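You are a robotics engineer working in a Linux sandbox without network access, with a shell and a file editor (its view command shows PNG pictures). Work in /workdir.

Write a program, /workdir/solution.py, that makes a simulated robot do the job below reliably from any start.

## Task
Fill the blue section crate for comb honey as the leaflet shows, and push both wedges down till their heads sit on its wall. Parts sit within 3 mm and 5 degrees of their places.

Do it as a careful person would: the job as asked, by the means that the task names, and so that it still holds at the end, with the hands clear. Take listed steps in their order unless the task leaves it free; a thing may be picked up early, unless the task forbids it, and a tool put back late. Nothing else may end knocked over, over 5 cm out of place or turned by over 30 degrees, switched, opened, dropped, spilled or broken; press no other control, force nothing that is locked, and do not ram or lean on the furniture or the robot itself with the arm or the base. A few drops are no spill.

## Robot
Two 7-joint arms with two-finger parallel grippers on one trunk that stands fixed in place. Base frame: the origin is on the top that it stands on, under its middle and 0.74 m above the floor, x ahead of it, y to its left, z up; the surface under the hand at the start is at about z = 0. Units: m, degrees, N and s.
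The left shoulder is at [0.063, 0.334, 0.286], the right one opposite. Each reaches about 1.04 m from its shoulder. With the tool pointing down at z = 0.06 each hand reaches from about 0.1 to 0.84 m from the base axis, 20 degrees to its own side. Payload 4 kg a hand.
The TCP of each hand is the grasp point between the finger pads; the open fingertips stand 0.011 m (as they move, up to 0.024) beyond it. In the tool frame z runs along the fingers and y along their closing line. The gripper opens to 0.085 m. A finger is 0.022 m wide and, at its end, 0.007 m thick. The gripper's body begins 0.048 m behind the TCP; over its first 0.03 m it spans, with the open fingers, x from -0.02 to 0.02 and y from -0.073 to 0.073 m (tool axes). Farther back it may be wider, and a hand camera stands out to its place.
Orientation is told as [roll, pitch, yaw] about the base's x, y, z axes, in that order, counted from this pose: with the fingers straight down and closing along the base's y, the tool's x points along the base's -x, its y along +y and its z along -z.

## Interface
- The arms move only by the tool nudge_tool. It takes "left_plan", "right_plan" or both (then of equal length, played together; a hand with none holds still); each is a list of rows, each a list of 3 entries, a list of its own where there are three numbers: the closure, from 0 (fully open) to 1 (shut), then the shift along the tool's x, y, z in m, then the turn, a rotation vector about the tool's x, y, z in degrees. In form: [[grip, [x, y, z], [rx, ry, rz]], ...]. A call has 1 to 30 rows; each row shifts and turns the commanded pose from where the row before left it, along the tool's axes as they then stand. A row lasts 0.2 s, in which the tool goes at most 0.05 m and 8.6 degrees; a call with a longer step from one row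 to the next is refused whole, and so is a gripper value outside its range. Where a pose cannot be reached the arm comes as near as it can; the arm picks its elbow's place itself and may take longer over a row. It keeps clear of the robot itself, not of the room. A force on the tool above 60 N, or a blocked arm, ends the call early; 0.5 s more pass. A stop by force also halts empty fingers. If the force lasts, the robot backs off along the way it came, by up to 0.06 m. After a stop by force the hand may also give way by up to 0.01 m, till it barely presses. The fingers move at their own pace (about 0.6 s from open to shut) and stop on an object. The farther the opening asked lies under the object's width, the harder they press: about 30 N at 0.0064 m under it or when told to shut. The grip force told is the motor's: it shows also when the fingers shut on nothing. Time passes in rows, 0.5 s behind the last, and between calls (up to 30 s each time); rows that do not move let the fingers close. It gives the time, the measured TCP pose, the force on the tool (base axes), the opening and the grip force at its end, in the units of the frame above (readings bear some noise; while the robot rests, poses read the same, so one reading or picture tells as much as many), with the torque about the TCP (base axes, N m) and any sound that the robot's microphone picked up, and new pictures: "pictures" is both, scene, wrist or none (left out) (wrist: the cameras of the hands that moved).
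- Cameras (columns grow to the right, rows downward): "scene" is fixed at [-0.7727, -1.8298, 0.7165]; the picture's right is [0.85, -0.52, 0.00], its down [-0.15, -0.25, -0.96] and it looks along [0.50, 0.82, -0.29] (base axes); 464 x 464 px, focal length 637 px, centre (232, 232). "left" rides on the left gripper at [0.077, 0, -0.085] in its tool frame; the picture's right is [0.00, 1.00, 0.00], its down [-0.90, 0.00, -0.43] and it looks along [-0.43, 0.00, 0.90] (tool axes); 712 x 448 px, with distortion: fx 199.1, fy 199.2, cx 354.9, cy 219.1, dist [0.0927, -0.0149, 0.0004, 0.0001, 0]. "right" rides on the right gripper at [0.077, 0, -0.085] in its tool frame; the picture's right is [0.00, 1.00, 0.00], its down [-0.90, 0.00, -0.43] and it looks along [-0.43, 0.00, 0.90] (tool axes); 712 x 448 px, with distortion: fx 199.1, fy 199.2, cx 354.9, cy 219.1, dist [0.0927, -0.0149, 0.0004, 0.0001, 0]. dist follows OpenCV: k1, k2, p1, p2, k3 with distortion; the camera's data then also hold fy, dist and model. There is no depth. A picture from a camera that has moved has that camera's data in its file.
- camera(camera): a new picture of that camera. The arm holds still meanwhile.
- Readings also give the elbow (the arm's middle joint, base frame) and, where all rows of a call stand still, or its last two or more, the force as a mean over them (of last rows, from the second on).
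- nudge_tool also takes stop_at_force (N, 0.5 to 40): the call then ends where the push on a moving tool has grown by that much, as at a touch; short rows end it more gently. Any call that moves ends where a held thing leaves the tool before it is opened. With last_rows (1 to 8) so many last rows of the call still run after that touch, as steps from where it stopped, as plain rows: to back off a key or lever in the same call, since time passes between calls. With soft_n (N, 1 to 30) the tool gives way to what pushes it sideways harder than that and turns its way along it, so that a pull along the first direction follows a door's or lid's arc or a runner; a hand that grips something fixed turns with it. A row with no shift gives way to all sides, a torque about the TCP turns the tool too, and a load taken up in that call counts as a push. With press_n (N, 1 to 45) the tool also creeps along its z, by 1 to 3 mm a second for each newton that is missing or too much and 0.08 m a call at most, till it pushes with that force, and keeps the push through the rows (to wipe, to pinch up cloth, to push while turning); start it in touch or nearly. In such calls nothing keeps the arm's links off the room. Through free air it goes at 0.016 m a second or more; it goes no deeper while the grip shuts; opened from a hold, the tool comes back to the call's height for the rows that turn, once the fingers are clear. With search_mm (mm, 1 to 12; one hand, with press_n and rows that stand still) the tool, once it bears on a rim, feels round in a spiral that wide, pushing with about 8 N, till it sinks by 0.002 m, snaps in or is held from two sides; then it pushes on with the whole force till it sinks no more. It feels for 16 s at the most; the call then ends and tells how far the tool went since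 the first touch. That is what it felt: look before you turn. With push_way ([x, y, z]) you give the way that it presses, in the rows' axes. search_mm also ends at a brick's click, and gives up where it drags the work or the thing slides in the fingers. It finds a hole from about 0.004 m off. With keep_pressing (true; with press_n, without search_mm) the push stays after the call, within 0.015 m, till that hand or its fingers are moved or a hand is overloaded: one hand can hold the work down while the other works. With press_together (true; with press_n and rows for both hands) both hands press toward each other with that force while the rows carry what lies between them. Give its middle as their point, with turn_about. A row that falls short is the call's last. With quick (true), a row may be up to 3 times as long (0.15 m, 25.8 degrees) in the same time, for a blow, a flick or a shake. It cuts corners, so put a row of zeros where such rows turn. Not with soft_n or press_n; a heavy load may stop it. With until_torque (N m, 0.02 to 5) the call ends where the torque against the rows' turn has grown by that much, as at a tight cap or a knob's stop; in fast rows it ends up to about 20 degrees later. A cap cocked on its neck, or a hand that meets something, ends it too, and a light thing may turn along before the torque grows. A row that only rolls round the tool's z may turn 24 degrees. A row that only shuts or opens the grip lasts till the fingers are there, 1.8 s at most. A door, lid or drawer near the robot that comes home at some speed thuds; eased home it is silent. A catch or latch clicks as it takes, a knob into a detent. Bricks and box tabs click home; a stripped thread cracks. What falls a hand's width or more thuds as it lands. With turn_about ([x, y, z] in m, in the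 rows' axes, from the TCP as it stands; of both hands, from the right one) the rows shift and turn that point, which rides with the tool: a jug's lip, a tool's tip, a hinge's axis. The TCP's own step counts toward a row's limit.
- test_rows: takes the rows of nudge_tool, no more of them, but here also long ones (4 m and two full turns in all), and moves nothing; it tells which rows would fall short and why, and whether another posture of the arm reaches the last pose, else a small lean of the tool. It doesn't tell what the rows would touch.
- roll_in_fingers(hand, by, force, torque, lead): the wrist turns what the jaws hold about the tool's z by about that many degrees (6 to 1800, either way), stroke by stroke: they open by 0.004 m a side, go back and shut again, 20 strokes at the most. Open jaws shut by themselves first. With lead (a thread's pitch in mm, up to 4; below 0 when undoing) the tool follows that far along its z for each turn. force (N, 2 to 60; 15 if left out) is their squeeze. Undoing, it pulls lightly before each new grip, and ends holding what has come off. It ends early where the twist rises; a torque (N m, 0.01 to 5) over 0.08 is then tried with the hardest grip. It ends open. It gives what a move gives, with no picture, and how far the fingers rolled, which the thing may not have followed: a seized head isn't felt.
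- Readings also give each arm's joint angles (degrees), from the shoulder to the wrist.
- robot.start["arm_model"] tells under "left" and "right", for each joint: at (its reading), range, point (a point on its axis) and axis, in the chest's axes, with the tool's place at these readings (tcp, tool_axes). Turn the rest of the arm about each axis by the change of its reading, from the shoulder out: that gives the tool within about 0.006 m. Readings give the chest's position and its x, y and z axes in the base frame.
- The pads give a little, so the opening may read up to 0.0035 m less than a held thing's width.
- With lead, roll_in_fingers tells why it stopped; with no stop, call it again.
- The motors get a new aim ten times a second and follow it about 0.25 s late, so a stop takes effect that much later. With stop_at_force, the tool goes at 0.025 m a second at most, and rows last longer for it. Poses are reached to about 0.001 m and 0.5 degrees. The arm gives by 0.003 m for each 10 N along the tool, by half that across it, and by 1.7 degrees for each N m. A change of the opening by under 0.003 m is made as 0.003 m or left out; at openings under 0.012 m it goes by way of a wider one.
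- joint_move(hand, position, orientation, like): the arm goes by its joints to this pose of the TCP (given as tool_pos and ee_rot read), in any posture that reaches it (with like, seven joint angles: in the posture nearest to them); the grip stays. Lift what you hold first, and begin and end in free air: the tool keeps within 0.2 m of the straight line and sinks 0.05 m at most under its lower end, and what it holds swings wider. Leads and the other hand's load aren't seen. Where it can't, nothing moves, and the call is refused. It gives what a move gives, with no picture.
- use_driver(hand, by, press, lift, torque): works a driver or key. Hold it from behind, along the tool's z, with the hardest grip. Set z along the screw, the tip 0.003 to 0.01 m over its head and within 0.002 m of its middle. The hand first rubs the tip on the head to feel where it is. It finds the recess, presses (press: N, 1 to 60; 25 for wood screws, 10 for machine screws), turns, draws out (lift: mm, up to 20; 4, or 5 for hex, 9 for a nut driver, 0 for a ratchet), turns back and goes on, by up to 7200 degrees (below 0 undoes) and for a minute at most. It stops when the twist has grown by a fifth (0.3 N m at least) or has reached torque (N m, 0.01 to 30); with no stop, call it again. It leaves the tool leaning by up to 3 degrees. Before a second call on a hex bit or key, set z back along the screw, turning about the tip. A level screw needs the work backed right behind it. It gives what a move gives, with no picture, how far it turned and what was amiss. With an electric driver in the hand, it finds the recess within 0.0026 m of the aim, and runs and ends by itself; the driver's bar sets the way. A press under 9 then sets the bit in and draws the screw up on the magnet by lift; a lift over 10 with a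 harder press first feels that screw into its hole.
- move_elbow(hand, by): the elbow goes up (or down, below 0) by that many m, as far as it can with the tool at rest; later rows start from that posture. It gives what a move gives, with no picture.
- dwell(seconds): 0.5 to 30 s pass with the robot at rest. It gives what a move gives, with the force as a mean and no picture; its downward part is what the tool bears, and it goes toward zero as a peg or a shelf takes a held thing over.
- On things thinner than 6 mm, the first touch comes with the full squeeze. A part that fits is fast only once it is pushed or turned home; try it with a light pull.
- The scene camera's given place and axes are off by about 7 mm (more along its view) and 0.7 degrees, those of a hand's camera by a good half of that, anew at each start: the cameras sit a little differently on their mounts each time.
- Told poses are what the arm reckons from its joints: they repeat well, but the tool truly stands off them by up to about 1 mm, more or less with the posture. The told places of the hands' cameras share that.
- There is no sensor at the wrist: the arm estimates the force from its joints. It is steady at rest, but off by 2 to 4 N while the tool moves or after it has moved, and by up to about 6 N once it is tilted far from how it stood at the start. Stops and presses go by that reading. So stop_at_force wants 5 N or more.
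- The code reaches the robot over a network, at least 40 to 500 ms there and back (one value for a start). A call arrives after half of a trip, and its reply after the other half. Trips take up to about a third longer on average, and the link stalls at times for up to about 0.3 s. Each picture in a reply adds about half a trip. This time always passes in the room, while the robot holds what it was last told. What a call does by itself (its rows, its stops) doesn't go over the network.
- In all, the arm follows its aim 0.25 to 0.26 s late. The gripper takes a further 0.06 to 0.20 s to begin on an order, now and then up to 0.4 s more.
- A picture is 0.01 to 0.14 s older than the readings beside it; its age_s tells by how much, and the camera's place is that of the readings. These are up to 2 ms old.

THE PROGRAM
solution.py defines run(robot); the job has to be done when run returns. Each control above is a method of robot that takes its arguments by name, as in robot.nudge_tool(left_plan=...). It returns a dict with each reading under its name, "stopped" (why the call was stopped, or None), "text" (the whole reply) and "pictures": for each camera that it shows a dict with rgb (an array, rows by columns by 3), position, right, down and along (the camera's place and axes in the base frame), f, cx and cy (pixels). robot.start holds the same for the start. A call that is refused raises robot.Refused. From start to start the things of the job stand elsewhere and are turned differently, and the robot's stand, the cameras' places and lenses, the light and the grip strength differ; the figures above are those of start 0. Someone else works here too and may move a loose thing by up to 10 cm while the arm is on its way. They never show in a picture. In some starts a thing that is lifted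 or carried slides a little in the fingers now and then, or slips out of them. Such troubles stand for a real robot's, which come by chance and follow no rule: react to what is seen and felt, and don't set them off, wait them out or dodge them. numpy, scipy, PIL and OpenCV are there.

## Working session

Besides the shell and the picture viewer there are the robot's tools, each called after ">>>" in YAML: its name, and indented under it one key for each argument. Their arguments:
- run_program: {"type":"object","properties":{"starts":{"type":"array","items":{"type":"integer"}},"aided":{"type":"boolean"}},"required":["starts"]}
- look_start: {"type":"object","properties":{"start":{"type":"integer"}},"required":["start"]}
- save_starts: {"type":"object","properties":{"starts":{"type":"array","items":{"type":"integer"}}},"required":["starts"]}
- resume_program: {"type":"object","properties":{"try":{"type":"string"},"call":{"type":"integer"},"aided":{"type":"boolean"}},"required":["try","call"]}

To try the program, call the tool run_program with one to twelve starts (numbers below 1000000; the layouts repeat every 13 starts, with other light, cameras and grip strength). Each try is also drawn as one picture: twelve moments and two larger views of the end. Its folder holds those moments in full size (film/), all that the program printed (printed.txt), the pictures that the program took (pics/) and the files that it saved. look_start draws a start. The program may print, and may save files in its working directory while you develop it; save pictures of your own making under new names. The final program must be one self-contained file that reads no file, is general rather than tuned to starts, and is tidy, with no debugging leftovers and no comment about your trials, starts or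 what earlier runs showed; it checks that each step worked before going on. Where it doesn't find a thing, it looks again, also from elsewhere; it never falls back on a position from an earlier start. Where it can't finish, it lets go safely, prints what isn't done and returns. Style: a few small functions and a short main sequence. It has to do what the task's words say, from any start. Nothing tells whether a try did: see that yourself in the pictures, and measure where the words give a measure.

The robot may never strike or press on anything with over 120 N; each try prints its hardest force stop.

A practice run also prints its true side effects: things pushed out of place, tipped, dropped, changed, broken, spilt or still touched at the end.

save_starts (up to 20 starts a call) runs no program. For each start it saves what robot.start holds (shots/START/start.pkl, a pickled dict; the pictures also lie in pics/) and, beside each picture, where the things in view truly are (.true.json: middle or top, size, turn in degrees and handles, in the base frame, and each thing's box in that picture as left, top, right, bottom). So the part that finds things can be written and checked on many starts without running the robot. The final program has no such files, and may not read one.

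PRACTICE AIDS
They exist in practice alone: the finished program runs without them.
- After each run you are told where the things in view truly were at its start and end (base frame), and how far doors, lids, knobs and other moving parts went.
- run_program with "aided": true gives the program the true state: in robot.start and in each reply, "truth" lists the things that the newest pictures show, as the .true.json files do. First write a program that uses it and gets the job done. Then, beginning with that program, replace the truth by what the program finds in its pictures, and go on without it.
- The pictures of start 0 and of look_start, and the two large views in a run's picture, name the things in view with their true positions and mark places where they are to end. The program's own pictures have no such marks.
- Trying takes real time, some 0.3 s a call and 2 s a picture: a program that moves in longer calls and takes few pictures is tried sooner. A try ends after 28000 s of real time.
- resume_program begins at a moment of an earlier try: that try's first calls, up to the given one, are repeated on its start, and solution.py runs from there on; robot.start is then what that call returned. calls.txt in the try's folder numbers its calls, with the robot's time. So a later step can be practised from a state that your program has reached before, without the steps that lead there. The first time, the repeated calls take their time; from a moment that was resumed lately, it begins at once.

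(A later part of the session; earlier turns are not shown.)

```bash
cd /workdir; sed -n 480,980p solution.py
```

```text
            covered |= (norm(balls) ** 2 - along ** 2 < radius ** 2).any(1)
        free = cv2.erode((~covered).reshape(self.lens.rays.shape[:2]).astype(np.float32), np.ones((3, 3)))
        self.free = cv2.resize(free, self.lens.size)

    @property
    def frame(self):
        return self.carrier @ self.camera.mount

    @cached_property
    def maps(self):
        shares = colour_maps(self.rgb, self.camera.cast)
        return {material: np.uint8(255 * share * self.free) for material, share in shares.items()}

    def project(self, points):
        return self.lens.pixels(apply(inv(self.frame), points))

    def shows(self, material, points):
        """How much the picture looks like a material at a two-dimensional array of points."""
        return sample(self.maps[material], self.project(points)) / np.float32(255)


def sample(image, pixels):
    """Picture values at a two-dimensional array of pixels; 0 outside."""
    return cv2.remap(image, pixels.astype(np.float32), None, cv2.INTER_LINEAR)


def plane(z, step, centre=(0.3, 0.0), half=(0.7, 1.1)):
    x, y = (np.arange(c - h, c + h, step) for c, h in zip(centre, half))
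    return np.stack(np.broadcast_arrays(x[:, None], y[None, :], z), -1)


def find_bench(views):
    """The bench, as the strip of its colour with the wooden wall behind it and the floor before it."""
    grid = plane(0.0, 0.012)
    seen = {name: np.max([view.shows(name, grid) for view in views], 0) > 0.7 for name in ("greenish", "wood", "floor")}
    bench = ndimage.binary_opening(seen["greenish"], np.ones((2, 2)))
    cells = [grid[mask][:, :2] for mask in (bench, seen["wood"] & ~bench, seen["floor"] & ~bench)]
    in_room = np.array([v.frame[:2, 3] for v in views] + [s[:2] for s in SHOULDER.values()])
    leeway = [0.05] * len(views) + [0.085] * len(SHOULDER)
    bins, width, wide, narrow = np.arange(-1.6, 1.6, 0.005), round(BENCH_WIDTH / 0.005), 40, 6
    front = np.arange(wide, len(bins) - width - wide)
    back, best = front + width, []
    for angle in np.radians(np.arange(0, 360, 1.0)):
        normal = np.array([np.cos(angle), np.sin(angle)])
        b, w, f = (np.r_[0, np.cumsum(np.histogram(c @ normal, bins)[0])] for c in cells)
        edge = b - w - f
        sharp = sum(s * (edge[i + narrow] - 2 * edge[i] + edge[i - narrow]) for s, i in ((1, front), (-1, back)))
        sides = w[back + wide] - w[back] + f[front] - f[front - wide] - f[back + wide] + f[back]
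        score = (2 * (b[back] - b[front]) + 4 * sharp + sides) * (bins[back] > (in_room @ normal + leeway).max())
        best.append((score.max(), np.degrees(angle), bins[back[score.argmax()]]))
    _, angle, distance = max(best)
    return Bench(pose(yaw=angle) @ pose(distance, yaw=180))


def balance(camera, views, bench):
    """Takes a camera's colour cast from how the bench looks in its views."""
    strip = apply(bench.frame, plane(0.0, 0.01, (0.5, 0), (0.17, 1.2)))
    own = [view for view in views if view.camera is camera]
    seen = [sample(shades(view.rgb), view.project(strip))[view.shows("greenish", strip) > 0.9] for view in own]
    camera.cast = np.median(np.vstack([*seen, BENCH_SHADE]), 0) - BENCH_SHADE
    for view in own:
        del view.maps


def chart(bench, views, things):
    """Notes where the bench is bare. Leaflets stand neither there nor where a known thing does."""
    grid = plane(0.0, CHART_STEP, (BENCH_WIDTH / 2, 0), (BENCH_WIDTH / 2, CHART_REACH))
    cells, depth = apply(bench.frame, grid), grid[..., 0]
    free = ndimage.binary_opening(np.max([view.shows("bench", cells) for view in views], 0) > 0.7, np.ones((3, 3)))
    bench.bare = ndimage.distance_transform_edt(free) * CHART_STEP
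    for thing in things:
        free |= thing.shape.distance(apply(inv(thing.pose), cells)) < 0.015
    for post in (*SHOULDER.values(), 0):
        free |= norm((cells - post)[..., :2]) < 0.065
    feet = np.where(free & (depth > LEAFLET_FEET[0] - MM), depth + CHART_STEP, np.inf).min(0).clip(*LEAFLET_FEET)
    bench.stations, bench.feet = grid[0, :, 1], ndimage.maximum_filter1d(feet, 11)


# ---------------------------------------------------------------- fitting shapes to pictures

def slack(x, y, z, roll, pitch, yaw):
    """How far a pose is likely to be off, from mm and degrees, as the stiffness that holds it."""
    return np.diag(np.r_[np.array([x, y, z]) * MM, np.radians([roll, pitch, yaw])] ** -2)


def seen_from(T, stiffness):
    """A slack in the axes of a pose."""
    axes = block_diag(T[:3, :3], T[:3, :3])
    return axes.T @ stiffness @ axes


STANDING, FALLEN = slack(20, 20, 1, 0.2, 0.2, 10), slack(10, 10, 10, 8, 8, 8)
SEATED, FIXED = slack(2, 2, 2, 0.2, 0.2, 1), slack(*[0.001] * 6)
RAW_MOUNT, TURNED_MOUNT = slack(4, 4, 4, 0.4, 0.4, 0.4), slack(0.2, 0.2, 0.2, 0.4, 0.4, 0.4)
KNOWN_MOUNT, OTHER_ARM = slack(0.2, 0.2, 0.2, 0.12, 0.12, 0.12), slack(0.8, 0.8, 0.8, 0.15, 0.15, 0.15)
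BLURS = (5, 2.5, 1.3, 0.8)


def in_sight(view, points, things):
    """Which of the points the view shows, with these things about."""
    eye = view.frame[:3, 3]
    shown = sample(view.free, view.project(points)[None])[0] > 0.99
    points = points + 0.6 * MM * unit(eye - points)
    for shape, T in [(thing.shape, thing.pose) for thing in things] + view.other_hands:
        near = shown & (rod_distance(apply(T, shape.middle[None]), eye, points, shape.radius) < 0)
        shown[near] = ~shape.blocks_way(apply(inv(T), eye[None])[0], apply(inv(T), points[near]))
    return shown


class Trace:
    """The picture's edges across a thing's own, and how the thing's move there as it or the camera moves."""

    def __init__(self, view, thing, things, reach):
        self.view, self.thing = view, thing
        to_camera = inv(view.frame) @ thing.pose
        distance = norm(apply(to_camera, thing.shape.middle[None])[0])
        points, directions = thing.shape.creases(0.003 if distance < 1.3 * view.lens.focal[0] * MM else 0.006)
        grazed = thing.shape.distance(points + 0.006 * unit(inv(to_camera)[:3, 3] - points)) < 0.6 * MM
        shown = in_sight(view, apply(thing.pose, points), things) & ~grazed
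        self.points, self.directions = points[shown], directions[shown]
        self.count = len(self.points)
        if not self.count:
            return
        local = apply(to_camera, self.points)
        self.pixels = view.lens.pixels(local)
        flow = np.stack([view.lens.pixels(local + 1e-5 * axis) - self.pixels for axis in np.eye(3)], -1) / 1e-5
        along = np.einsum("nij,nj->ni", flow, self.directions @ to_camera[:3, :3].T)
        self.weight = np.minimum(norm(along) * 0.002, 1)
        along = unit(along)
        self.across = along[:, ::-1] * (1, -1)
        rate = np.einsum("ni,nij->nj", self.across, flow)
        own, carried = rate @ to_camera[:3, :3], -rate @ view.camera.mount[:3, :3].T
        self.rates = np.c_[own, np.cross(self.points, own), carried, np.cross(apply(view.camera.mount, local), carried)]
        steps = np.arange(-reach - 1, reach + 1.1, 0.5)
        line = self.pixels[:, None] + steps[:, None] * self.across[:, None]
        strip = np.mean([sample(view.rgb, line + k * along[:, None]) for k in (-2, -1, 0, 1, 2)], 0)
        change = norm(strip[:, 2:] - strip[:, :-2])
        before, here, after = change[:, :-2], change[:, 1:-1], change[:, 2:]
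        contrast = here / (norm(strip[:, 2:-2]) + 60)
        self.strength = ((here > before) & (here >= after)) * ramp(contrast, 0.015, 0.08)
        self.offsets = steps[2:-2] + 0.25 * (after - before) / np.maximum(2 * here - before - after, 1e-6)

    def pull(self, motion, blur):
        """For each point, how far across its edge seems to lie, and how surely."""
        fits = self.strength * np.exp(-0.5 * ((self.offsets - (self.rates @ motion)[:, None]) / blur) ** 2)
        total = fits.sum(1)
        return (fits * self.offsets).sum(1) / (total + 1e-9), total / (total + 0.15) * self.weight


def fit(views, slacks, others=(), mount_slack=KNOWN_MOUNT, blurs=BLURS):
    """Moves the things in slacks, and the cameras on their mounts, till their edges lie on those in the views."""
    things, cameras = list(slacks), list(dict.fromkeys(view.camera for view in views))
    stiffness = block_diag(*slacks.values(), *[mount_slack] * len(cameras))
    unknowns = dict(zip(things + cameras, np.arange(len(stiffness)).reshape(-1, 6)))
    moved = np.zeros(len(stiffness))
    for blur in blurs:
        traces = [Trace(view, thing, [*things, *others], round(2.5 * blur) + 1) for view in views for thing in things]
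        traces = [t for t in traces if t.count]
        columns = [np.r_[unknowns[t.thing], unknowns[t.view.camera]] for t in traces]
        motion = 0 * moved
        for share in np.linspace(1, 0.6, 8):
            matrix, push = stiffness.copy(), -stiffness @ moved
            for trace, own in zip(traces, columns):
                offset, sure = trace.pull(motion[own], blur * share)
                weighted = trace.rates.T * sure / (0.6 + blur * share) ** 2
                matrix[np.ix_(own, own)] += weighted @ trace.rates
                push[own] += weighted @ offset
            motion = np.linalg.solve(matrix, push)
        moved += motion
        steps = [twist(v) for v in motion.reshape(-1, 6)]
        for thing, step in zip(things, steps):
            thing.pose = thing.pose @ step
        for camera, step in zip(cameras, steps[len(things):]):
            camera.mount = step @ camera.mount


def support(views, thing, others):
    """The share of a thing's edges in view that the pictures show."""
    traces = [Trace(view, thing, [thing, *others], 2) for view in views]
    found = sum(trace.pull(np.zeros(12), 0.5)[1].sum() for trace in traces if trace.count)
    return found / (sum(trace.weight.sum() for trace in traces if trace.count) + 5)


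def examine(views, slacks, others, mount_slack=KNOWN_MOUNT, blurs=BLURS):
    """Fits the things and tells each one's support. The cameras' mounts stay as they were."""
    mounts = {view.camera: view.camera.mount for view in views}
    fit(views, slacks, others, mount_slack, blurs)
    shares = [support(views, thing, [t for t in (*slacks, *others) if t is not thing]) for thing in slacks]
    for camera, mount in mounts.items():
        camera.mount = mount
    return shares


def best_fit(views, guesses, others, mount_slack, least=2):
    """Fits guess after guess till one's first thing is well supported, and gives that support and the guess's things.

    A guess is things with their slacks, and the blurs to use.
    The farther from the first guess, the better a fit has to be."""
    tried, expected = [], None
    for slacks, blurs in guesses:
        thing = next(iter(slacks))
        expected = expected if tried else thing.middle
        shares = examine(views, slacks, others, mount_slack, blurs)
        doubt = 0.05 * bool(tried) + 0.1 * ramp(norm(thing.middle - expected), 0.005, 0.02)
        tried.append((sum(shares) - doubt, shares[0], *slacks))
        best = max(tried, key=lambda entry: entry[0])
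        if len(tried) >= least and best[1] > 0.65:
            break
    return best[1:]


def around(thing):
    """Guesses for a thing that rests about where it is thought to."""
    thing = thing.levelled()
    yield {replace(thing): seen_from(thing.pose, SEATED)}, BLURS[2:]
    for x, y in (0, 0), (0, 0.008), (0, -0.008), (0.008, 0), (-0.008, 0):
        yield {replace(thing, pose=thing.pose @ pose(x, y)): seen_from(thing.pose, STANDING)}, BLURS
    if thing.kind in PARTS:
        yield {replace(thing): FALLEN}, BLURS


def calibrate(camera, views):
    """Corrects where a hand's camera sits, by the open fingers' pads in its pictures."""
    view = View(camera, np.mean([v.rgb for v in views if v.camera is camera], 0), np.eye(4))
    pads, told, tried = Thing("open pads", np.eye(4)), camera.mount, []
    for shift in product((-0.004, 0, 0.004), repeat=3):
        camera.mount = pose(*shift) @ told
        fit([view], {pads: FIXED}, (), RAW_MOUNT, (8, *BLURS))
        tried.append((support([view], pads, ()), camera.mount))
    camera.mount = max(tried, key=lambda entry: entry[0])[1]


# ---------------------------------------------------------------- finding things

GRID, VOXEL = 0.004, 0.005
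SEEN, PLAINLY_SEEN = 0.5, 0.6
# The material a thing is told by, the height of its foot, and the height above that at which it shows best.
SIGNS = {"crate": ("blue", 0, 0.05), "section": ("pale", 0, 0.107), "separator": ("orange", 0.01, 0.06),
         "follower": ("green", 0.01, 0.07), "wedge": ("orange", 0.01, 0.078), "wedge rack": ("brown", 0, 0.008)}


def slice_map(views, material, grid):
    """How much the views agree that there is this material at each point of the grid."""
    seen, total = 0, 0.2
    for view in views:
        pixels = view.project(grid)
        weight = np.minimum(1, view.lens.focal[0] * 2 * MM / norm(grid - view.frame[:3, 3])) ** 2
        seen += weight * sample(view.maps[material], pixels) / 255
        total += weight * sample(view.free, pixels)
    return (seen / total).astype(np.float32)


def candidates(views, kind, bench, centre, radius):
    """Poses at which the colours suggest a thing of this kind, the likeliest first."""
    material, foot, height = SIGNS[kind]
    shape = SHAPES[kind]
    grid = plane(foot + height, GRID, centre, (radius + 0.13,) * 2)
    evidence = slice_map(views, material, grid)
    reach = GRID * (int(shape.high[0] / GRID) + 14.5)
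    patch = plane(height, GRID, (GRID / 2,) * 2, (reach,) * 2)
    scores, yaws = [], np.arange(0, 180, 5)
    for yaw in yaws:
        distance = shape.distance(apply(pose(yaw=-yaw), patch))
        inside, outside = ramp(distance, GRID, 0), ramp(distance, 0.006, 0.012) * (distance < 0.03)
        scores.append(cv2.filter2D(evidence, -1, inside / inside.sum() - 0.7 * outside / outside.sum()))
    depth = bench.depth(grid)
    best = np.max(scores, 0) * (depth > 0.18) * (depth < BENCH_WIDTH + 0.03) * (norm(grid[..., :2] - centre) < radius)
    peaks = np.argwhere((best == ndimage.maximum_filter(best, 9)) & (best > 0.05))
    for i, j in sorted(peaks, key=lambda cell: -best[tuple(cell)]):
        yield pose(*grid[i, j, :2], foot, yaw=yaws[np.argmax([s[i, j] for s in scores])])


def vacant(thing, things):
    """Whether no like thing among these, or among their contents, takes up the space that this one would."""
    things = [*things, *(Thing(part.kind, holder.pose @ part.pose) for holder in things for part in holder.contents)]
    low, high = thing.shape.low, thing.shape.high
    space = apply(thing.pose, np.array(list(product(*np.linspace(low, high, 8)[1:-1].T))))
    shared = (apply(inv(taken.pose), space) for taken in things if taken.kind == thing.kind)
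    return sum(((points > low) & (points < high)).all(1).mean() for points in shared) < 0.1


def find(views, model, count, others, bench, centre):
    """Up to so many more things like the model that stand round a centre, and whose edges the views show."""
    tried, found = [], []
    least = SEEN - 0.05 if model.kind == "separator" else SEEN + 0.05  # Its slots hardly show from afar.
    guesses = (T for T in candidates(views, model.kind, bench, centre, 0.6)
               if all(apart(T, thing.pose)[0] > 0.03 for thing in others))
    for guess in islice(guesses, count + 3):
        for flip in (0, 180) if model.kind == "crate" else (0,):
            tried.append(best_fit(views, around(replace(model, pose=guess @ pose(yaw=flip))), others, TURNED_MOUNT))
        if sum(share > 0.65 for share, _ in tried) > count - (count == 1):
            break
    for share, thing in sorted(tried, key=lambda entry: -entry[0]):
        stands = abs(thing.pose[2, 3] - SIGNS[thing.kind][1]) < 0.006
        if share > least and stands and vacant(thing, [*others, *found]):
            found.append(thing)
    return found[:count]


def wedges_in(rack, views, others):
    """The wedges that stand in the rack. Their heads sit off its middle, away from the side that overhangs."""
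    wedges = [Thing("wedge", rack.pose @ pose(x, 0, 0.01)) for x in (-0.035, 0.035)]
    shares = examine(views, {rack: STANDING, **dict.fromkeys(wedges, STANDING)}, others)
    wedges = [wedge for wedge, share in zip(wedges, shares[1:]) if share > PLAINLY_SEEN and vacant(wedge, others)]
    if sum(between(rack.pose, wedge.pose)[1] for wedge in wedges) < 0:
        for wedge in wedges:
            wedge.pose = wedge.pose @ pose(yaw=180)
    return wedges


def rack_under(separator, follower):
    """The rack in which the two boards stand, if they do."""
    across = follower.pose[:3, 3] - separator.pose[:3, 3]
    if abs(norm(across) - 0.05) < 0.006 and min(separator.pose[2, 2], follower.pose[2, 2]) > 0.99:
        along = separator.pose[:2, 0] * np.sign(across @ separator.pose[:3, 1])
        middle = separator.pose[:2, 3] + across[:2] / 2
        return Thing("board rack", pose(*middle, yaw=np.degrees(np.arctan2(along[1], along[0]))))


def plain_bench(view, room):
    """Which pixels should show the bare bench."""
    eye, rays = view.frame[:3, 3], view.lens.rays @ view.frame[:3, :3].T
    ends = eye - eye[2] * rays / np.minimum(rays[..., 2:], -0.01)
    plain = (room.bench.gap(ends + MM * UP) > 0) & (room.bench.depth(ends) < BENCH_WIDTH)
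    for thing in room.things:
        local = inv(thing.pose)
        plain[plain] = ~thing.shape.blocks_way(apply(local, eye[None])[0], apply(local, ends[plain]))
    return cv2.resize(plain.astype(np.float32), view.lens.size)


def oddness(views, kind, room, centre, radius):
    """How much each free cell of the space round a centre looks like a part of this kind, and not like the bench."""
    material = {"section": "cream", "separator": "brown"}.get(kind, SIGNS[kind][0])
    for view in views:
        unexpected = 0.65 + 0.35 * plain_bench(view, room)
        view.maps["odd"] = view.maps[material] * unexpected - 1.5 * np.float32(view.maps["bench"])
    grids = (plane(z, VOXEL, centre, (radius, radius)) for z in np.arange(-VOXEL, 0.22, VOXEL))
    return np.dstack([np.where(room.gap(grid) > -MM, slice_map(views, "odd", grid), -0.5) for grid in grids])


def tumbles(views, kind, room, centre, radius):
    """Poses, however turned, at which the colours suggest a fallen part.

    Random poses climb towards them, and the worse half drops out after each stage."""
    shape, random = SHAPES[kind], np.random.default_rng(len(views))
    field, origin = oddness(views, kind, room, centre, radius), np.r_[np.subtract(centre, radius), -VOXEL]
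    cloud = random.uniform(shape.low - 0.015, shape.high + 0.015, (30000, 3))
    inner = random.choice(shape.surface(0.008), 200)
    outer = random.choice(cloud[np.abs(shape.distance(cloud) - 0.011) < 0.004], 200)
    points = np.vstack([inner, outer]) - inner.mean(0)
    chance = field.ravel().clip(1e-6).astype(float) ** 3
    poses, scores = np.tile(np.eye(4), (1600, 1, 1)), np.full(1600, -np.inf)
    poses[:, :3, :3] = Rotation.from_quat(random.normal(size=(1600, 4))).as_matrix()
    cells = random.choice(len(chance), 1600, p=chance / chance.sum())
    poses[:, :3, 3] = origin + VOXEL * np.transpose(np.unravel_index(cells, field.shape))
    for reach, rounds in (0.02, 12), (0.012, 18), (0.008, 30), (0.005, 40), (0.003, 40):
        for _ in range(rounds):
            moves, size = poses.copy(), reach * random.random((len(poses), 1))
            shifts, turns = size * random.normal(size=(2, len(poses), 3))
            moves[:, :3, 3] += shifts
            moves[:, :3, :3] = moves[:, :3, :3] @ Rotation.from_rotvec(2 * turns / shape.radius).as_matrix()
            where = np.moveaxis(apply(moves, points) - origin, -1, 0) / VOXEL
            seen = ndimage.map_coordinates(field, where, order=1, cval=-0.5)
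            new = seen[:, :200].mean(1) - 0.7 * seen[:, 200:].clip(0).mean(1)
            poses[new > scores], scores = moves[new > scores], np.maximum(new, scores)
        better = np.argsort(-scores)[:len(poses) // 2]
        poses, scores = poses[better], scores[better]
    poses = poses @ pose(*-inner.mean(0))
    while len(poses):
        yield poses[0]
        poses = poses[shape.distance(apply(inv(poses[0]) @ poses, shape.corners.reshape(-1, 3))).max(1) > 0.015]


def lookalikes(kind, T):
    """Poses at which a part fills nearly the same space."""
    turns = product((0,) if kind == "section" else (0, 180), (0, 90, 180, 270) if kind == "wedge" else (0,))
    return [T @ pose(z=-0.05 * (kind == "follower" and roll > 0)) @ turned(kind, roll=roll, yaw=yaw)
            for roll, yaw in turns]


def resting(part, room):
    """Whether a part is in nothing, and lies on something known or as low as on the flat things about."""
    gaps = room.gap(part.points)
    return (gaps > -0.002).mean() > 0.75 and (gaps.min() < 0.006 or part.points[:, 2].min() < 0.05)


def find_fallen(views, kind, room, centre, places):
    """One more part of a kind that is in one of the places, lies round a centre or sticks on its way in, or None."""
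    def note(share, part):
        if resting(part, room) and vacant(part, room.things):
            tried.append((share, part.top_up()))

    def best():
        return max(tried, key=lambda entry: entry[0])

    tried = [(PLAINLY_SEEN, None)]
    for T in places:
        note(*best_fit(views, around(Thing(kind, T)), room.things, OTHER_ARM))
    for guess in islice(tumbles(views, kind, room, centre, 0.3), 6):
        for blurs in (8, *BLURS), BLURS[1:]:
            parts = [Thing(kind, T) for T in lookalikes(kind, guess)]
            shares = [examine(views, {part: FALLEN}, room.things, KNOWN_MOUNT, blurs)[0] for part in parts]
            guess = parts[np.argmax(shares)].pose
            note(max(shares), Thing(kind, guess))
        if best()[0] > 0.7:
            break
    for T, height, tilt in product(places, (0.045, 0.02, 0.07), (0, 15, -15)):
        if not best()[1]:
            part = Thing(kind, raised(T, height) @ turned(kind, pitch=tilt))
            note(examine(views, {part: FALLEN}, room.things, KNOWN_MOUNT, (8, *BLURS))[0], part)
    return best()[1]


# ---------------------------------------------------------------- moving and looking

ROW_LIMIT = np.array([0.046, 8.0])
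LIFT, BACK_OFF, GAPE, RELEASE = 0.11, 0.03, 0.011, 0.005


def straight(corners, step):
    """Poses along straight lines between the corners, a row apart."""
    poses = []
    for a, b in zip(corners, corners[1:]):
        count = int((apart(a, b) / (step, min(ROW_LIMIT[1], 400 * step))).max()) + 1
        poses += [a @ twist(between(a, b) * (i + 1) / count) for i in range(count)]
    return poses


class Arm:
    """One arm: its readings, the pose it was last told, and what it holds."""

    def __init__(self, robot, hand):
        self.robot, self.hand = robot, hand
        self.read(robot.start)
        self.aim, self.closure = self.tool, 0.0
        self.load = self.grasp = self.empty = self.dropped = None
        self.camera = Camera(robot.start["pictures"][hand], self.tool)
        self.free = View(self.camera, robot.start["pictures"][hand]["rgb"], self.tool, (), fingers(FULL_OPENING)).free

    def read(self, reply):
        position, angles, joints, self.opening, self.squeeze = (
            reply[f"{self.hand}_{name}"]
            for name in ("tool_pos", "ee_rot", "joint angles", "gripper_width", "finger_force"))
        self.tool, self.joints = pose(*position, *angles) @ DOWN, np.array(joints)

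    def points(self):
        """Points on the hand and on its load, in the tool's axes."""
        return np.vstack([hand_points(self.opening)] + ([self.load.points] if self.load else []))

    def held(self):
        """The load where it is in the room."""
        return Thing(self.load.kind, self.tool @ self.load.pose)

    def plan(self, poses):
        steps = [between(a, b) for a, b in zip([self.aim, *poses], poses)]
        return {f"{self.hand}_plan": [[self.closure, v[:3].tolist(), np.degrees(v[3:]).tolist()] for v in steps]}

    def arrived(self, reply, aim):
        """Takes in the reply to a move, and tells whether the tool got to its aim."""
        self.read(reply)
        there = not reply["stopped"] and (apart(aim, self.tool) < (0.012, 4)).all()
        self.aim = aim if there else self.tool
        self.check_hold()
        return there

    def check_hold(self):
        if self.load and self.opening < self.empty:
            self.dropped, self.load = self.held(), None
            raise Trouble(f"the {self.dropped.kind} slipped out")

    def follow(self, poses, **stops):
        """Moves through the poses, a row each. Tells whether a touch ended the move."""
        for i in range(0, len(poses), 30):
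            reply = self.robot.nudge_tool(pictures="none", **self.plan(poses[i:i + 30]), **stops)
            if not self.arrived(reply, poses[i:i + 30][-1]):
                if stops and reply["stopped"]:
                    return True
                raise Trouble(f"the {self.hand} arm stopped short: {reply['stopped']}")
        return False

    def move(self, goal):
        self.follow(straight([self.aim, goal], ROW_LIMIT[0]))

    def feel(self, goals, step=0.005, force=10):
        """Moves slowly through the goals, allowing for how far the arm is off its aim. Tells whether it met nothing."""
        allowance = inv(self.tool) @ self.aim
        return not self.follow(straight([self.aim, *(goal @ allowance for goal in goals)], step), stop_at_force=force)

    def grip(self, opening):
        self.closure = float(np.clip(1 - opening / FULL_OPENING, 0, 1))
        self.follow([self.aim])

    def take(self, part, grasp):
        """Shuts the fingers. Tells whether they hold something of the part's width."""
        self.grip(grasp.width - 0.008)
        if abs(self.opening - grasp.width) > min(0.004, grasp.width / 2):
            return False
        self.grasp, self.empty, self.dropped = grasp, min(self.opening - 0.002, max(grasp.width - 0.005, MM)), None
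        self.load = Thing(part.kind, aligned(inv(self.tool) @ part.pose, np.eye(3)[1], np.zeros(3)))
        self.load.pose[1, 3] = inv(grasp.pose)[1, 3]
        return True
```

```bash
cd /workdir; sed -n 980,1440p solution.py
```

```text
        return True

    def release(self):
        """Opens the fingers a little and draws them off what they held."""
        away, self.load = self.held().pose[:3, :3] @ self.grasp.out if self.load else UP, None
        self.grip(self.opening + RELEASE)
        self.feel([pose(*BACK_OFF * away) @ self.tool])
        self.move(raised(self.aim, 0.05))

    def rise(self, height=0.15):
        """Goes straight up till hand and load are above a height."""
        self.feel([raised(self.tool, max(height - apply(self.tool, self.points())[:, 2].min(), 0))])

    def swing(self, joints):
        """Goes by the joints, in two halves where the tool's way bows much or the robot refuses it."""
        start, middle, goal = links(self.hand, np.linspace(self.joints, joints, 3))[2]
        ends = np.array([start[:3, 3], goal[:3, 3]])
        angles = Rotation.from_matrix((goal @ DOWN)[:3, :3]).as_euler("xyz", degrees=True)
        if norm(middle[:3, 3] - ends.mean(0)) < 0.12 and middle[2, 3] > ends[:, 2].min() - 0.025:
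            with suppress(self.robot.Refused):
                reply = self.robot.joint_move(hand=self.hand, position=ends[1].tolist(), orientation=angles.tolist(),
                                              like=joints.tolist())
                if not self.arrived(reply, goal):
                    raise Trouble(f"the {self.hand} arm stopped short: {reply['stopped']}")
                self.aim = self.tool
                return
        if np.abs(joints - self.joints).max() < 10:
            raise Trouble(f"the {self.hand} arm can't get there")
        self.swing((self.joints + joints) / 2)
        self.swing(joints)


def joint_line(corners, step):
    pieces = [np.linspace(a, b, int(np.abs(b - a).max() / step) + 2)[1:] for a, b in zip(corners, corners[1:])]
    return np.vstack(pieces)


def detours(hand, start, goal, level):
    """Postures to try on the way between two: above the ends, with the upper arm upright, then random ones.

    With level, the hand leans as it does at one of the ends and stays at about their height."""
    ends = links(hand, np.array([start, goal]))[2]
    for height in (0.02, 0.04, 0.08, 0.12, 0.18):
        yield from posture(hand, raised(ends, height))
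    for end, lean in product((start, goal), (0.5, 0)):
        yield end * (1, lean, 1, 1, 1, 1, 1)
    random = np.random.default_rng(0)
    for spread in np.linspace(0.2, 2, 500):
        joints = start + random.random() * (goal - start)
        shift, spin = spread * random.normal((0, 0, 0.04), 0.06), spread * random.normal(0, (0.15, 0.15, 0.6))
        tool = pose(*shift) @ links(hand, joints)[2][0] @ twist(np.r_[0, 0, 0, spin])
        if level:
            end = ends[random.integers(2)]
            R = tool[:2, :3] @ end[:2, :3].T
            yaw = np.degrees(np.arctan2(R[1, 0] - R[0, 1], R[0, 0] + R[1, 1]))
            tool = pose(*tool[:2, 3], ends[:, 2, 3].max() + 0.05 * random.random(), yaw=yaw) @ pose(*-end[:3, 3]) @ end
        yield posture(hand, tool, spread * random.normal(0, 8))[0]
        if spread > 0.5 and not level:
            yield joints + spread * random.normal(0, 15, 7)


def route(room, hand, start, goal, points, load=None, ease=1):
    """Postures from start to goal between which the arm keeps clear. Two trees grow till they meet.

    Near a tight end it keeps as clear as it is there. A load is carried low, level and away from the bench's edge;
    ease tells how strictly."""
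    def gaps(joints):
        yield joint_room(joints)
        tools = links(hand, joints)[2]
        if load:
            middle = apply(tools @ load.pose, load.shape.middle[None])[:, 0]
            yield -middle[:, 2]
            yield (tools @ load.pose)[:, 2, 2]
            yield BENCH_WIDTH - room.bench.depth(middle)
        yield room.thing_gap(tools, points)
        yield room.robot_gap(hand, joints, points)

    def clear(a, b):
        for joints in (joint_line([a, b], step) for step in (15, 2.5)):
            far = (np.abs(joints[:, None] - [start, goal]).max(-1) - 15).clip(0)
            for gap, end, (wanted, margin, growth) in zip(gaps(joints), at_ends, needs):
                if (gap < np.minimum(wanted, (end - margin + growth * far).min(1))).any():
                    return False
        return True

    def grown(tree, target):
        for branch in sorted(tree, key=lambda branch: norm(branch[-1] - target) + 20 * len(branch))[:3]:
            if clear(branch[-1], target):
                tree.append([*branch, target])
                return tree[-1]

    # For each gap: how much is wanted, how much less than at an end will do, and how that grows by the degree.
    care = [(1, 0.02 * ease, 0), (1, 0.01 * ease ** 2, 0), (0.15, 0.01 * ease, 0)] if load else []
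    needs = [(3, 1, 0), *care, (0.025, 0.002, 0.0005), (0.025, 0.002, 0.0005)]
    at_ends = list(gaps(np.array([start, goal])))
    if at_ends[-1][1] < (0.002 if load else 0.015):
        raise Trouble(f"no room for the {hand} arm")
    if clear(start, goal):
        return [start, goal]
    trees = [[start]], [[goal]]
    for via in detours(hand, start, goal, load and ease < 4):
        if np.isfinite(via).all() and clear(via, via):
            there, back = (grown(tree, via) for tree in trees)
            if there and back:
                corners = there + back[-2::-1]
                for i in range(len(corners) - 2, 0, -1):
                    if clear(corners[i - 1], corners[i + 1]):
                        del corners[i]
                return corners
    if load and ease < 16:
        return route(room, hand, start, goal, points, load, ease * 2.5)
    raise Trouble(f"no free way for the {hand} arm")


@lru_cache(None)
def lookout(hand, azimuth, radius, tilt, height):
    """A tool pose out from the shoulder that looks down, with the camera on the far side."""
    side = 1 if hand == "left" else -1
    return pose(*SHOULDER[hand][:2], yaw=side * azimuth) @ pose(radius, 0, height, pitch=-tilt) @ pose(yaw=180) @ DOWN


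class Cell:
    """The robot and what it knows of the bench."""

    def __init__(self, robot, steps):
        self.robot, self.steps, self.places = robot, steps, [place for group in steps for place in group]
        self.arms = {hand: Arm(robot, hand) for hand in HANDS}
        self.scene_camera = Camera(robot.start["pictures"]["scene"], np.eye(4))
        self.things, self.tries, self.rest, self.centre = [], [], {}, None
        self.start_views = [self.view(name, picture) for name, picture in robot.start["pictures"].items()]
        self.bench = find_bench(self.start_views)

    def view(self, name, picture):
        rods, hands = list(MAST), {hand: (fingers(round(arm.opening, 3)), arm.tool) for hand, arm in self.arms.items()}
        for hand, arm in self.arms.items():
            rods.append((SHOULDER[hand] * (1, 1, 0), SHOULDER[hand], LINK_RADIUS))
            rods += arm_rods(hand, arm.joints)[:2 if hand == name else 3]
        if name == "scene":
            rods = [rod for rod in rods if rod[0][2] < 0.8]
            return View(self.scene_camera, picture["rgb"], np.eye(4), rods, None, hands.values())
        arm = self.arms[name]
        return View(arm.camera, picture["rgb"], arm.tool, rods, hands[name][0], [hands[other(name)]])

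    def look(self, *arms):
        reply = self.robot.dwell(seconds=0.5)
        for arm in arms:
            arm.read(reply)
            arm.check_hold()
        return [self.view(arm.hand, self.robot.camera(camera=arm.hand)["pictures"][arm.hand]) for arm in arms]

    def room(self, hand):
        """What is in a hand's way."""
        arm = self.arms[other(hand)]
        return Room(self.bench, self.things + ([arm.held()] if arm.load else []), arm.joints)

    @property
    def crate(self):
        return next(thing for thing in self.things if thing.kind == "crate")

    def contents(self):
        return tuple(place.part for place in self.places if place.part)

    def without(self, place):
        """The crate without the part in a place, and the things outside it."""
        crate = replace(self.crate, contents=tuple(part for part in self.contents() if part is not place.part))
        return crate, [thing for thing in self.things if thing is not self.crate]

    def due(self):
        """The empty places that are next."""
        return next(filter(None, ([place for place in group if not place.part] for group in self.steps)), [])

    def pack(self, place, T):
        """Notes the pose, in the crate's axes, of the part in a place."""
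        place.part = Thing(place.kind, T)
        self.crate.contents = self.contents()

    def unpack(self, place):
        """Counts the part in a place among the loose things again."""
        self.things.append(Thing(place.kind, self.crate.pose @ place.part.pose))
        place.part = None
        self.crate.contents = self.contents()

    def travel(self, arm, goal):
        """Takes the arm through free air to a posture."""
        for joints in route(self.room(arm.hand), arm.hand, arm.joints, goal, arm.points(), arm.load)[1:]:
            arm.swing(joints)

    def clear_postures(self, hand, tools):
        """Those of the tool poses that an empty hand can take with room to spare, as postures."""
        room, points, joints = self.room(hand), hand_points(FULL_OPENING), posture(hand, tools)
        joints = joints[joint_room(joints) > 5]
        off_things = room.thing_gap(links(hand, joints)[2], points) > 0.04
        return joints[off_things & (room.robot_gap(hand, joints, points) > 0.03)]

    def park(self, arm, may_ask=True):
        """Takes an arm out of the other one's way. If that one blocks its own, it is parked first."""
        self.rest[arm.hand] = arm.joints
        tools = [lookout(arm.hand, azimuth, 0.3, 0, 0.34) for azimuth in (90, 75, 60, 45, 30, 105, 120, 15, 0)]
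        for joints in self.clear_postures(arm.hand, tools)[:1]:
            self.rest[arm.hand] = joints
            try:
                if apart(links(arm.hand, joints)[2][0], arm.tool)[0] > 0.03:
                    self.travel(arm, joints)
            except Trouble:
                if not may_ask:
                    raise
                self.park(self.arms[other(arm.hand)], False)
                self.park(arm, False)

    def lookouts(self, centre, radius, count):
        """Postures, by hand, from which the cameras best see the bench round a centre."""
        cells = plane(0.08, radius / 8, centre, (radius, radius)).reshape(-1, 3)
        depth = self.bench.depth(cells)
        cells = cells[(norm(cells[:, :2] - centre) < radius) & (depth > 0.2) & (depth < BENCH_WIDTH)]
        options = []
        for hand, arm in self.arms.items():
            tools = [lookout(hand, *spot) for spot in product(range(-120, 151, 30), (0.3, 0.45), (0, 20), (0.28, 0.33))]
            for joints in self.clear_postures(hand, tools):
                local = apply(inv(links(hand, joints)[2][0] @ arm.camera.mount), cells)
                shown = sample(arm.free, arm.camera.lens.pixels(local)[None])[0]
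                options.append([hand, joints, shown * np.minimum(1, (0.35 / norm(local)) ** 2)])
        chosen, seen = {hand: [] for hand in HANDS}, 0
        for _ in range(min(count, len(options))):
            best = int(np.argmax([np.sqrt(seen + worth + 0.05).sum() for _, _, worth in options]))
            hand, joints, worth = options.pop(best)
            chosen[hand].append(joints)
            seen = seen + worth
            for option in options:
                if option[0] == hand and abs(option[1][0] - joints[0]) < 5:
                    option[2] = option[2] / 2
        return chosen

    def survey(self, centre, radius, count):
        """New views of the bench round a centre."""
        views = []
        for hand, postures in self.lookouts(centre, radius, count).items():
            arm = self.arms[hand]
            for joints in sorted(postures, key=lambda joints: abs(joints[0] - arm.joints[0])):
                with suppress(Trouble):
                    self.travel(arm, joints)
                    if arm.closure:
                        arm.grip(FULL_OPENING)
                    views += self.look(arm)
            self.park(arm)
        return views

    def side_posts(self, arm, facing, stages):
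        """Postures from which an arm's camera sees a face from the side, the best first.

        Each stage is a room to keep clear in and a target to see there."""
        target, random = stages[0][1], np.random.default_rng(0)
        tools = np.tile(np.eye(4), (40000, 1, 1))
        angles = random.uniform((0, 100, 0), (360, 180, 360), (len(tools), 3))
        tools[:, :3, :3] = Rotation.from_euler("zyz", angles, degrees=True).as_matrix()
        tools[:, :3, 3] = target * (1, 1, 0) + random.uniform((-0.5, -0.5, 0.16), (0.5, 0.5, 0.34), (len(tools), 3))
        joints = posture(arm.hand, tools)
        tools, joints = tools[joint_room(joints) > 10], joints[joint_room(joints) > 10]
        frames, spread = tools @ arm.camera.mount, target + 0.08 * np.vstack([np.eye(3), -np.eye(3)])
        free = sample(arm.free, arm.camera.lens.pixels(apply(inv(frames), spread))).mean(1)
        distance, sight = norm(frames[:, :3, 3] - target), unit(frames[:, :3, 3] - target)
        worth = free ** 3 * (0.3 * norm(sight[:, :2]) + np.abs(sight @ facing)) / np.maximum(distance, 0.27)
        worth *= ramp(sight[:, 2], -0.2, 0.35) * (1 - np.abs(joints - arm.joints).max(1) / 600)
        for i in np.argsort(-worth)[:(worth > 0.3).sum()]:
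            rays = [apply(inv(tools[i]), np.linspace(aim + 0.1 * sight[i], frames[i, :3, 3], 25)) for _, aim in stages]
            if all(room.robot_gap(arm.hand, joints[i], points)[0] > gap and room.thing_gap(tools[i], points)[0] > gap
                   for (room, _), ray in zip(stages, rays) for points, gap in ((arm.points(), 0.045), (ray, 0.01))):
                yield joints[i]


# ---------------------------------------------------------------- planning

OUT_OF_REACH = 100


def at(x, y, z, roll=0.0, pitch=0.0, yaw=0.0):
    return pose(x * MM, y * MM, z * MM, roll, pitch, yaw)


@dataclass(eq=False)
class Place:
    """Where a part belongs, in the crate's axes: x along it, -y towards the wall with the ribs."""
    name: str
    kind: str
    pose: np.ndarray
    part: Thing = None

    def way(self, side, packed):
        """The part's poses on its way in, in legs, from above the crate and the packed parts to where it is let go.

        Each tight gap is entered one side at a time: the part is set lightly against that side before it passes the
        other. A board dips the end at which it is held, a section uses the separator and its mate in the row."""
        x, y, z = self.pose[:3, 3] / MM
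        away, against, dip = -3 * side, 1.6 * side, 3 * side
        sections = [part for part in packed if part.kind == "section"]
        if self.kind == "separator":
            return [[at(0, y, 110)], [at(0, y, 81)], [at(0, y, 58), at(away, y, 38, pitch=dip)],
                    [at(away, y, 24, pitch=dip), at(against, y, 24, pitch=dip), at(against, y, 18)],
                    [at(0, y, z + 0.3)]]
        if self.kind == "follower":
            clear = min([y - 10, *(section.points[:, 1].min() / MM - 10 for section in sections)])
            return [[at(away, clear, 130)], [at(away, clear, 86, pitch=dip), at(away, y - 4, 86, pitch=dip)],
                    [at(away, y - 4, 74.5, pitch=dip), at(against, y - 4, 74.5, pitch=dip), at(against, y - 4, 67)],
                    [at(0, y - 3, 9)], [at(0, y + 0.4, z + 0.5)]]
        if self.kind == "wedge":
            return [[at(x, y - 4, 120)], [at(x, y - 4, 81), at(x, y + 3.3, 81)],
                    [at(x, y + 3.3, 72), at(x, y + 0.6, z + 29)]]
        mates = [abs(section.pose[0, 3]) / MM for section in sections if abs(section.pose[1, 3] / MM - y) < 26]
        outward = (3 + max(abs(x) - mates[0], 0), -1.2, -0.3) if mates else (-3.5, -3.5, 0.5)
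        clear, down, last = x + np.sign(x) * np.array(outward)
        if y > 0:
            return [[at(clear, y + 3, 125)], [at(clear, y + 3, 83)], [at(down, y - 1.4, 81), at(down, y - 1.4, 68)],
                    [at((down + x) / 2, y - 0.3, 10)], [at(last, y - 0.3, z + 0.3)]]
        # The front row leans outward, which leaves room for a finger between the rows.
        legs = [[(clear, 118)], [(clear, 78)], [(down, 76), (down, 63)], [((down + x) / 2, 5)], [(last, 0)]]
        return [[at(u, y, z + 3.6, roll=8) @ at(0, 0, up) for u, up in leg] for leg in legs]

    def tools(self, grasp, packed=()):
        """The tool's poses on that way, for a tool pose in the place's axes."""
        return [[T @ grasp for T in leg] for leg in self.way(1 if grasp[0, 3] > 0 else -1, packed)]


class Stop(Place):
    """Where a part is set down to be taken anew."""

    def way(self, side, packed):
        return [[raised(self.pose, height)] for height in (LIFT, 0.04, 0.002)]


def leaflet_steps():
    """The places, in groups that are filled one after the other."""
    return [[Place("the separator", "separator", at(0, 11, 13.5))],
            [Place("a section of the back row", "section", at(x, 37, 5)) for x in (-54.5, 54.5)],
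            [Place("a section of the front row", "section", at(x, -15, 5)) for x in (-54.5, 54.5)],
            [Place("the follower", "follower", at(0, -44, 5))],
            [Place("a wedge", "wedge", at(x, -59.5, 23)) for x in (-65, 65)]]


@dataclass(eq=False)
class Grasp:
    """The tool's pose in a part's axes, and the way off the side that the fingers reach over."""
    pose: np.ndarray
    out: np.ndarray
    width: float
    effort: float

    def backed(self, distance):
        return pose(*distance * self.out) @ self.pose

    def strain(self, T):
        """How awkwardly the hand stands at a part in this pose: leaning, with its camera below, or from the side."""
        camera, _, fingers_up = T[2, :3] @ self.pose[:3, :3]
        lean = np.degrees(np.arccos(np.clip(-fingers_up, -1, 1)))
        if lean >= 100:
            return np.inf
        return lean / 20 + 4 * ramp(lean, 55, 90) + 2 * max(0, -camera) + 3 * (1 - T[2, :3] @ self.out)


# A hold is a pose on a side of the part (z out of it, y the closing line), the width there,
# how deep the fingers may reach, and where along that side. The makeshift ones only serve to reach a stop.
HOLDS = {"section": [(at(0, 0, 108), 48, (22, 18), (0, 25, -25, 42, -42))],
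         "separator": [(at(0, 0, 74), 3, (27, 18), (0, 60, -60, 85, -85))],
         "follower": [(at(0, 0, 135), 10, (24, 18), (0,)), (at(0, 5, 110, -90, -90), 56, (10,), (0,))],
         "wedge": [(at(0, 0, 82, yaw=90), 24, (26, 18), (0, 4, -4)), (at(0, 0, 82), 20, (26, 18), (0,)),
                   (at(0, 10, 67, -90, -90), 24, (17,), (0,)), (at(12, 0, 67, pitch=90), 20, (20,), (0,))]}
MAKESHIFT = {"section": [(at(52.5, 24, 54, -90, -90), 3, (20,), (0, 15, -15))],
             "separator": [(at(0, 1.5, 37, -90), 74, (14, 4), (0, 50, -50, 97, -97)),
                           (at(118, 0, 55, pitch=90), 3, (22,), (0,))],
             "follower": [(at(108, 0, 62, pitch=90), 10, (24,), (0,)), (at(75, 0, 85), 10, (24,), (0,))],
             "wedge": [(at(0, 6, 22, -90, -90), 24, (9,), (0, 15)), (at(12, 2, 22, pitch=90), 8, (18,), (0,)),
                       *((side @ pose(roll=roll), width, (11,), (0,))
                         for side, width, _, _ in HOLDS["wedge"][2:] for roll in (20, -20))]}
# Roll and pitch at which parts rest on the bench so that they can be taken from there to their places.
RESTS = {"section": [(0, 0), (0, 90), (0, 180), (0, 270)], "separator": [], "follower": [(90, 0)],
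         "wedge": [(90, 0), (-90, 0), (0, 90), (0, -90)]}


@lru_cache
def grasps(kind, makeshift):
    found = []
    for side, width, depths, offsets in (MAKESHIFT if makeshift else HOLDS)[kind]:
        sides = [side] if side[2, 2] > 0.9 and not makeshift else [S @ side for S in symmetries(kind)]
        for side, offset, tilt, yaw, depth in product(sides, offsets, range(-70, 71, 10), (0, 180), depths):
            tips = at(offset, 0, 11 * abs(np.sin(np.radians(tilt))) - depth, pitch=tilt)
            T = side @ tips @ pose(yaw=yaw) @ DOWN @ pose(z=-fingertip(width * MM))
            found.append(Grasp(T, side[:3, 2], width * MM, abs(offset) / 25 + 3 * (depth < depths[0])))
    return found


def rests(part):
    """A part's resting poses about the origin that have about the same side up as it has now."""
    middle = Thing(part.kind, np.eye(4)).points.mean(0)
    poses = [pose(roll=roll, pitch=pitch) @ pose(*-middle) for roll, pitch in RESTS[part.kind]]
    likeness = [T[2, :3] @ part.pose[2, :3] for T in poses]
    poses = [T for T, like in zip(poses, likeness) if like > max(likeness) - 0.3]
    return [raised(T, -Thing(part.kind, T).points[:, 2].min()) for T in poses]


def stop_poses(cell, part):
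    """Where a part might be set down: a board in its rack, all but sections on something tall, any on bare bench."""
    random, bench = np.random.default_rng(len(cell.tries)), cell.bench
    for stand in cell.things:
        if stand.kind == "board rack" and part.kind in BOARDS:
            yield stand.pose @ at(0, 25 if part.kind == "follower" else -25, 10)
    for yaw, stand in product(range(0, 360, 30), cell.things):
        if stand.kind in ("crate", "section") and stand.pose[2, 2] > 0.99 and part.kind == "separator":
            yield stand.pose @ pose(z=stand.shape.high[2], yaw=yaw) @ at(0, 37, 1.5, roll=90)
    for number, rest in product(range(1000), rests(part)):
        T = pose(yaw=random.uniform(0, 360)) @ rest
        if part.kind != "section" and number < 40:
            yield cell.crate.pose @ at(random.uniform(-70, 70), 11, 113.5) @ T
        T = pose(*random.normal(part.middle[:2], 0.08 + number / 4000)) @ T
        if bench.clearance(Thing(part.kind, T).points).min() > 0.025 and bench.depth(T[:3, 3]) < BENCH_WIDTH - 0.1:
            yield T


def stops(cell, part):
    """The first of those poses at which nothing else is."""
    room = Room(cell.bench, [thing for thing in cell.things if thing is not part], None)
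    free = (T for T in stop_poses(cell, part) if room.gap(Thing(part.kind, T).points).min() > -0.002)
    return [Stop("a stop", part.kind, inv(cell.crate.pose) @ T) for T in islice(free, 80)]


def passage(room, hand, tools, opening, load=np.zeros((0, 3))):
    """How awkward it is to pass these tool poses, and the posture to begin in, which has room for a load's points."""
    options = [(np.inf, None)]
    for swivel in (0, 20, -20, 40, -40):
        joints = posture(hand, tools, swivel)
        play = joint_room(joints).min()
        if play > 4 and np.ptp(joints, axis=0).max() < 90 and abs(swivel) / 10 < options[-1][0]:
            gap = room.robot_gap(hand, joints, hand_points(opening)).min()
            if gap > 0.022 and room.robot_gap(hand, joints[0], load)[0] > 0.004:
                options.append((abs(swivel) / 10 + 5 * ramp(gap, 0.06, 0.022) + 3 * ramp(play, 15, 4), joints[0]))
    effort, joints = min(options, key=lambda option: option[0])
    gap = -1 if joints is None else room.thing_gap(tools, hand_points(opening, 0.005)).min()
    return (effort + 3 * ramp(gap, 0.005, 0.001), joints) if gap > 0.001 else (np.inf, None)


@dataclass
class Plan:
    """How a part gets to a place. Without a hand, it doesn't."""
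    effort: float
    part: Thing
    place: Place
    hand: str = None
    grasp: Grasp = None
    flip: np.ndarray = None
    over_part: np.ndarray = None
    over_place: np.ndarray = None


class Planner:
    """Weighs the ways to bring one of some like parts to the places that are due."""

    def __init__(self, cell, parts):
        self.cell, self.crate, self.parts, self.kind, self.due = cell, cell.crate, parts, parts[0].kind, cell.due()
        self.empty = [place for place in cell.places if place.kind == self.kind and not place.part]
        self.fetch, self.bring, self.pair = (lru_cache(None)(method) for method in (self.fetch, self.bring, self.pair))

    def room(self, hand, more=()):
        """What is in a hand's way. Of several parts, any may still be there."""
        things = {*(thing for thing in self.cell.things if [thing] != self.parts), *more}
```

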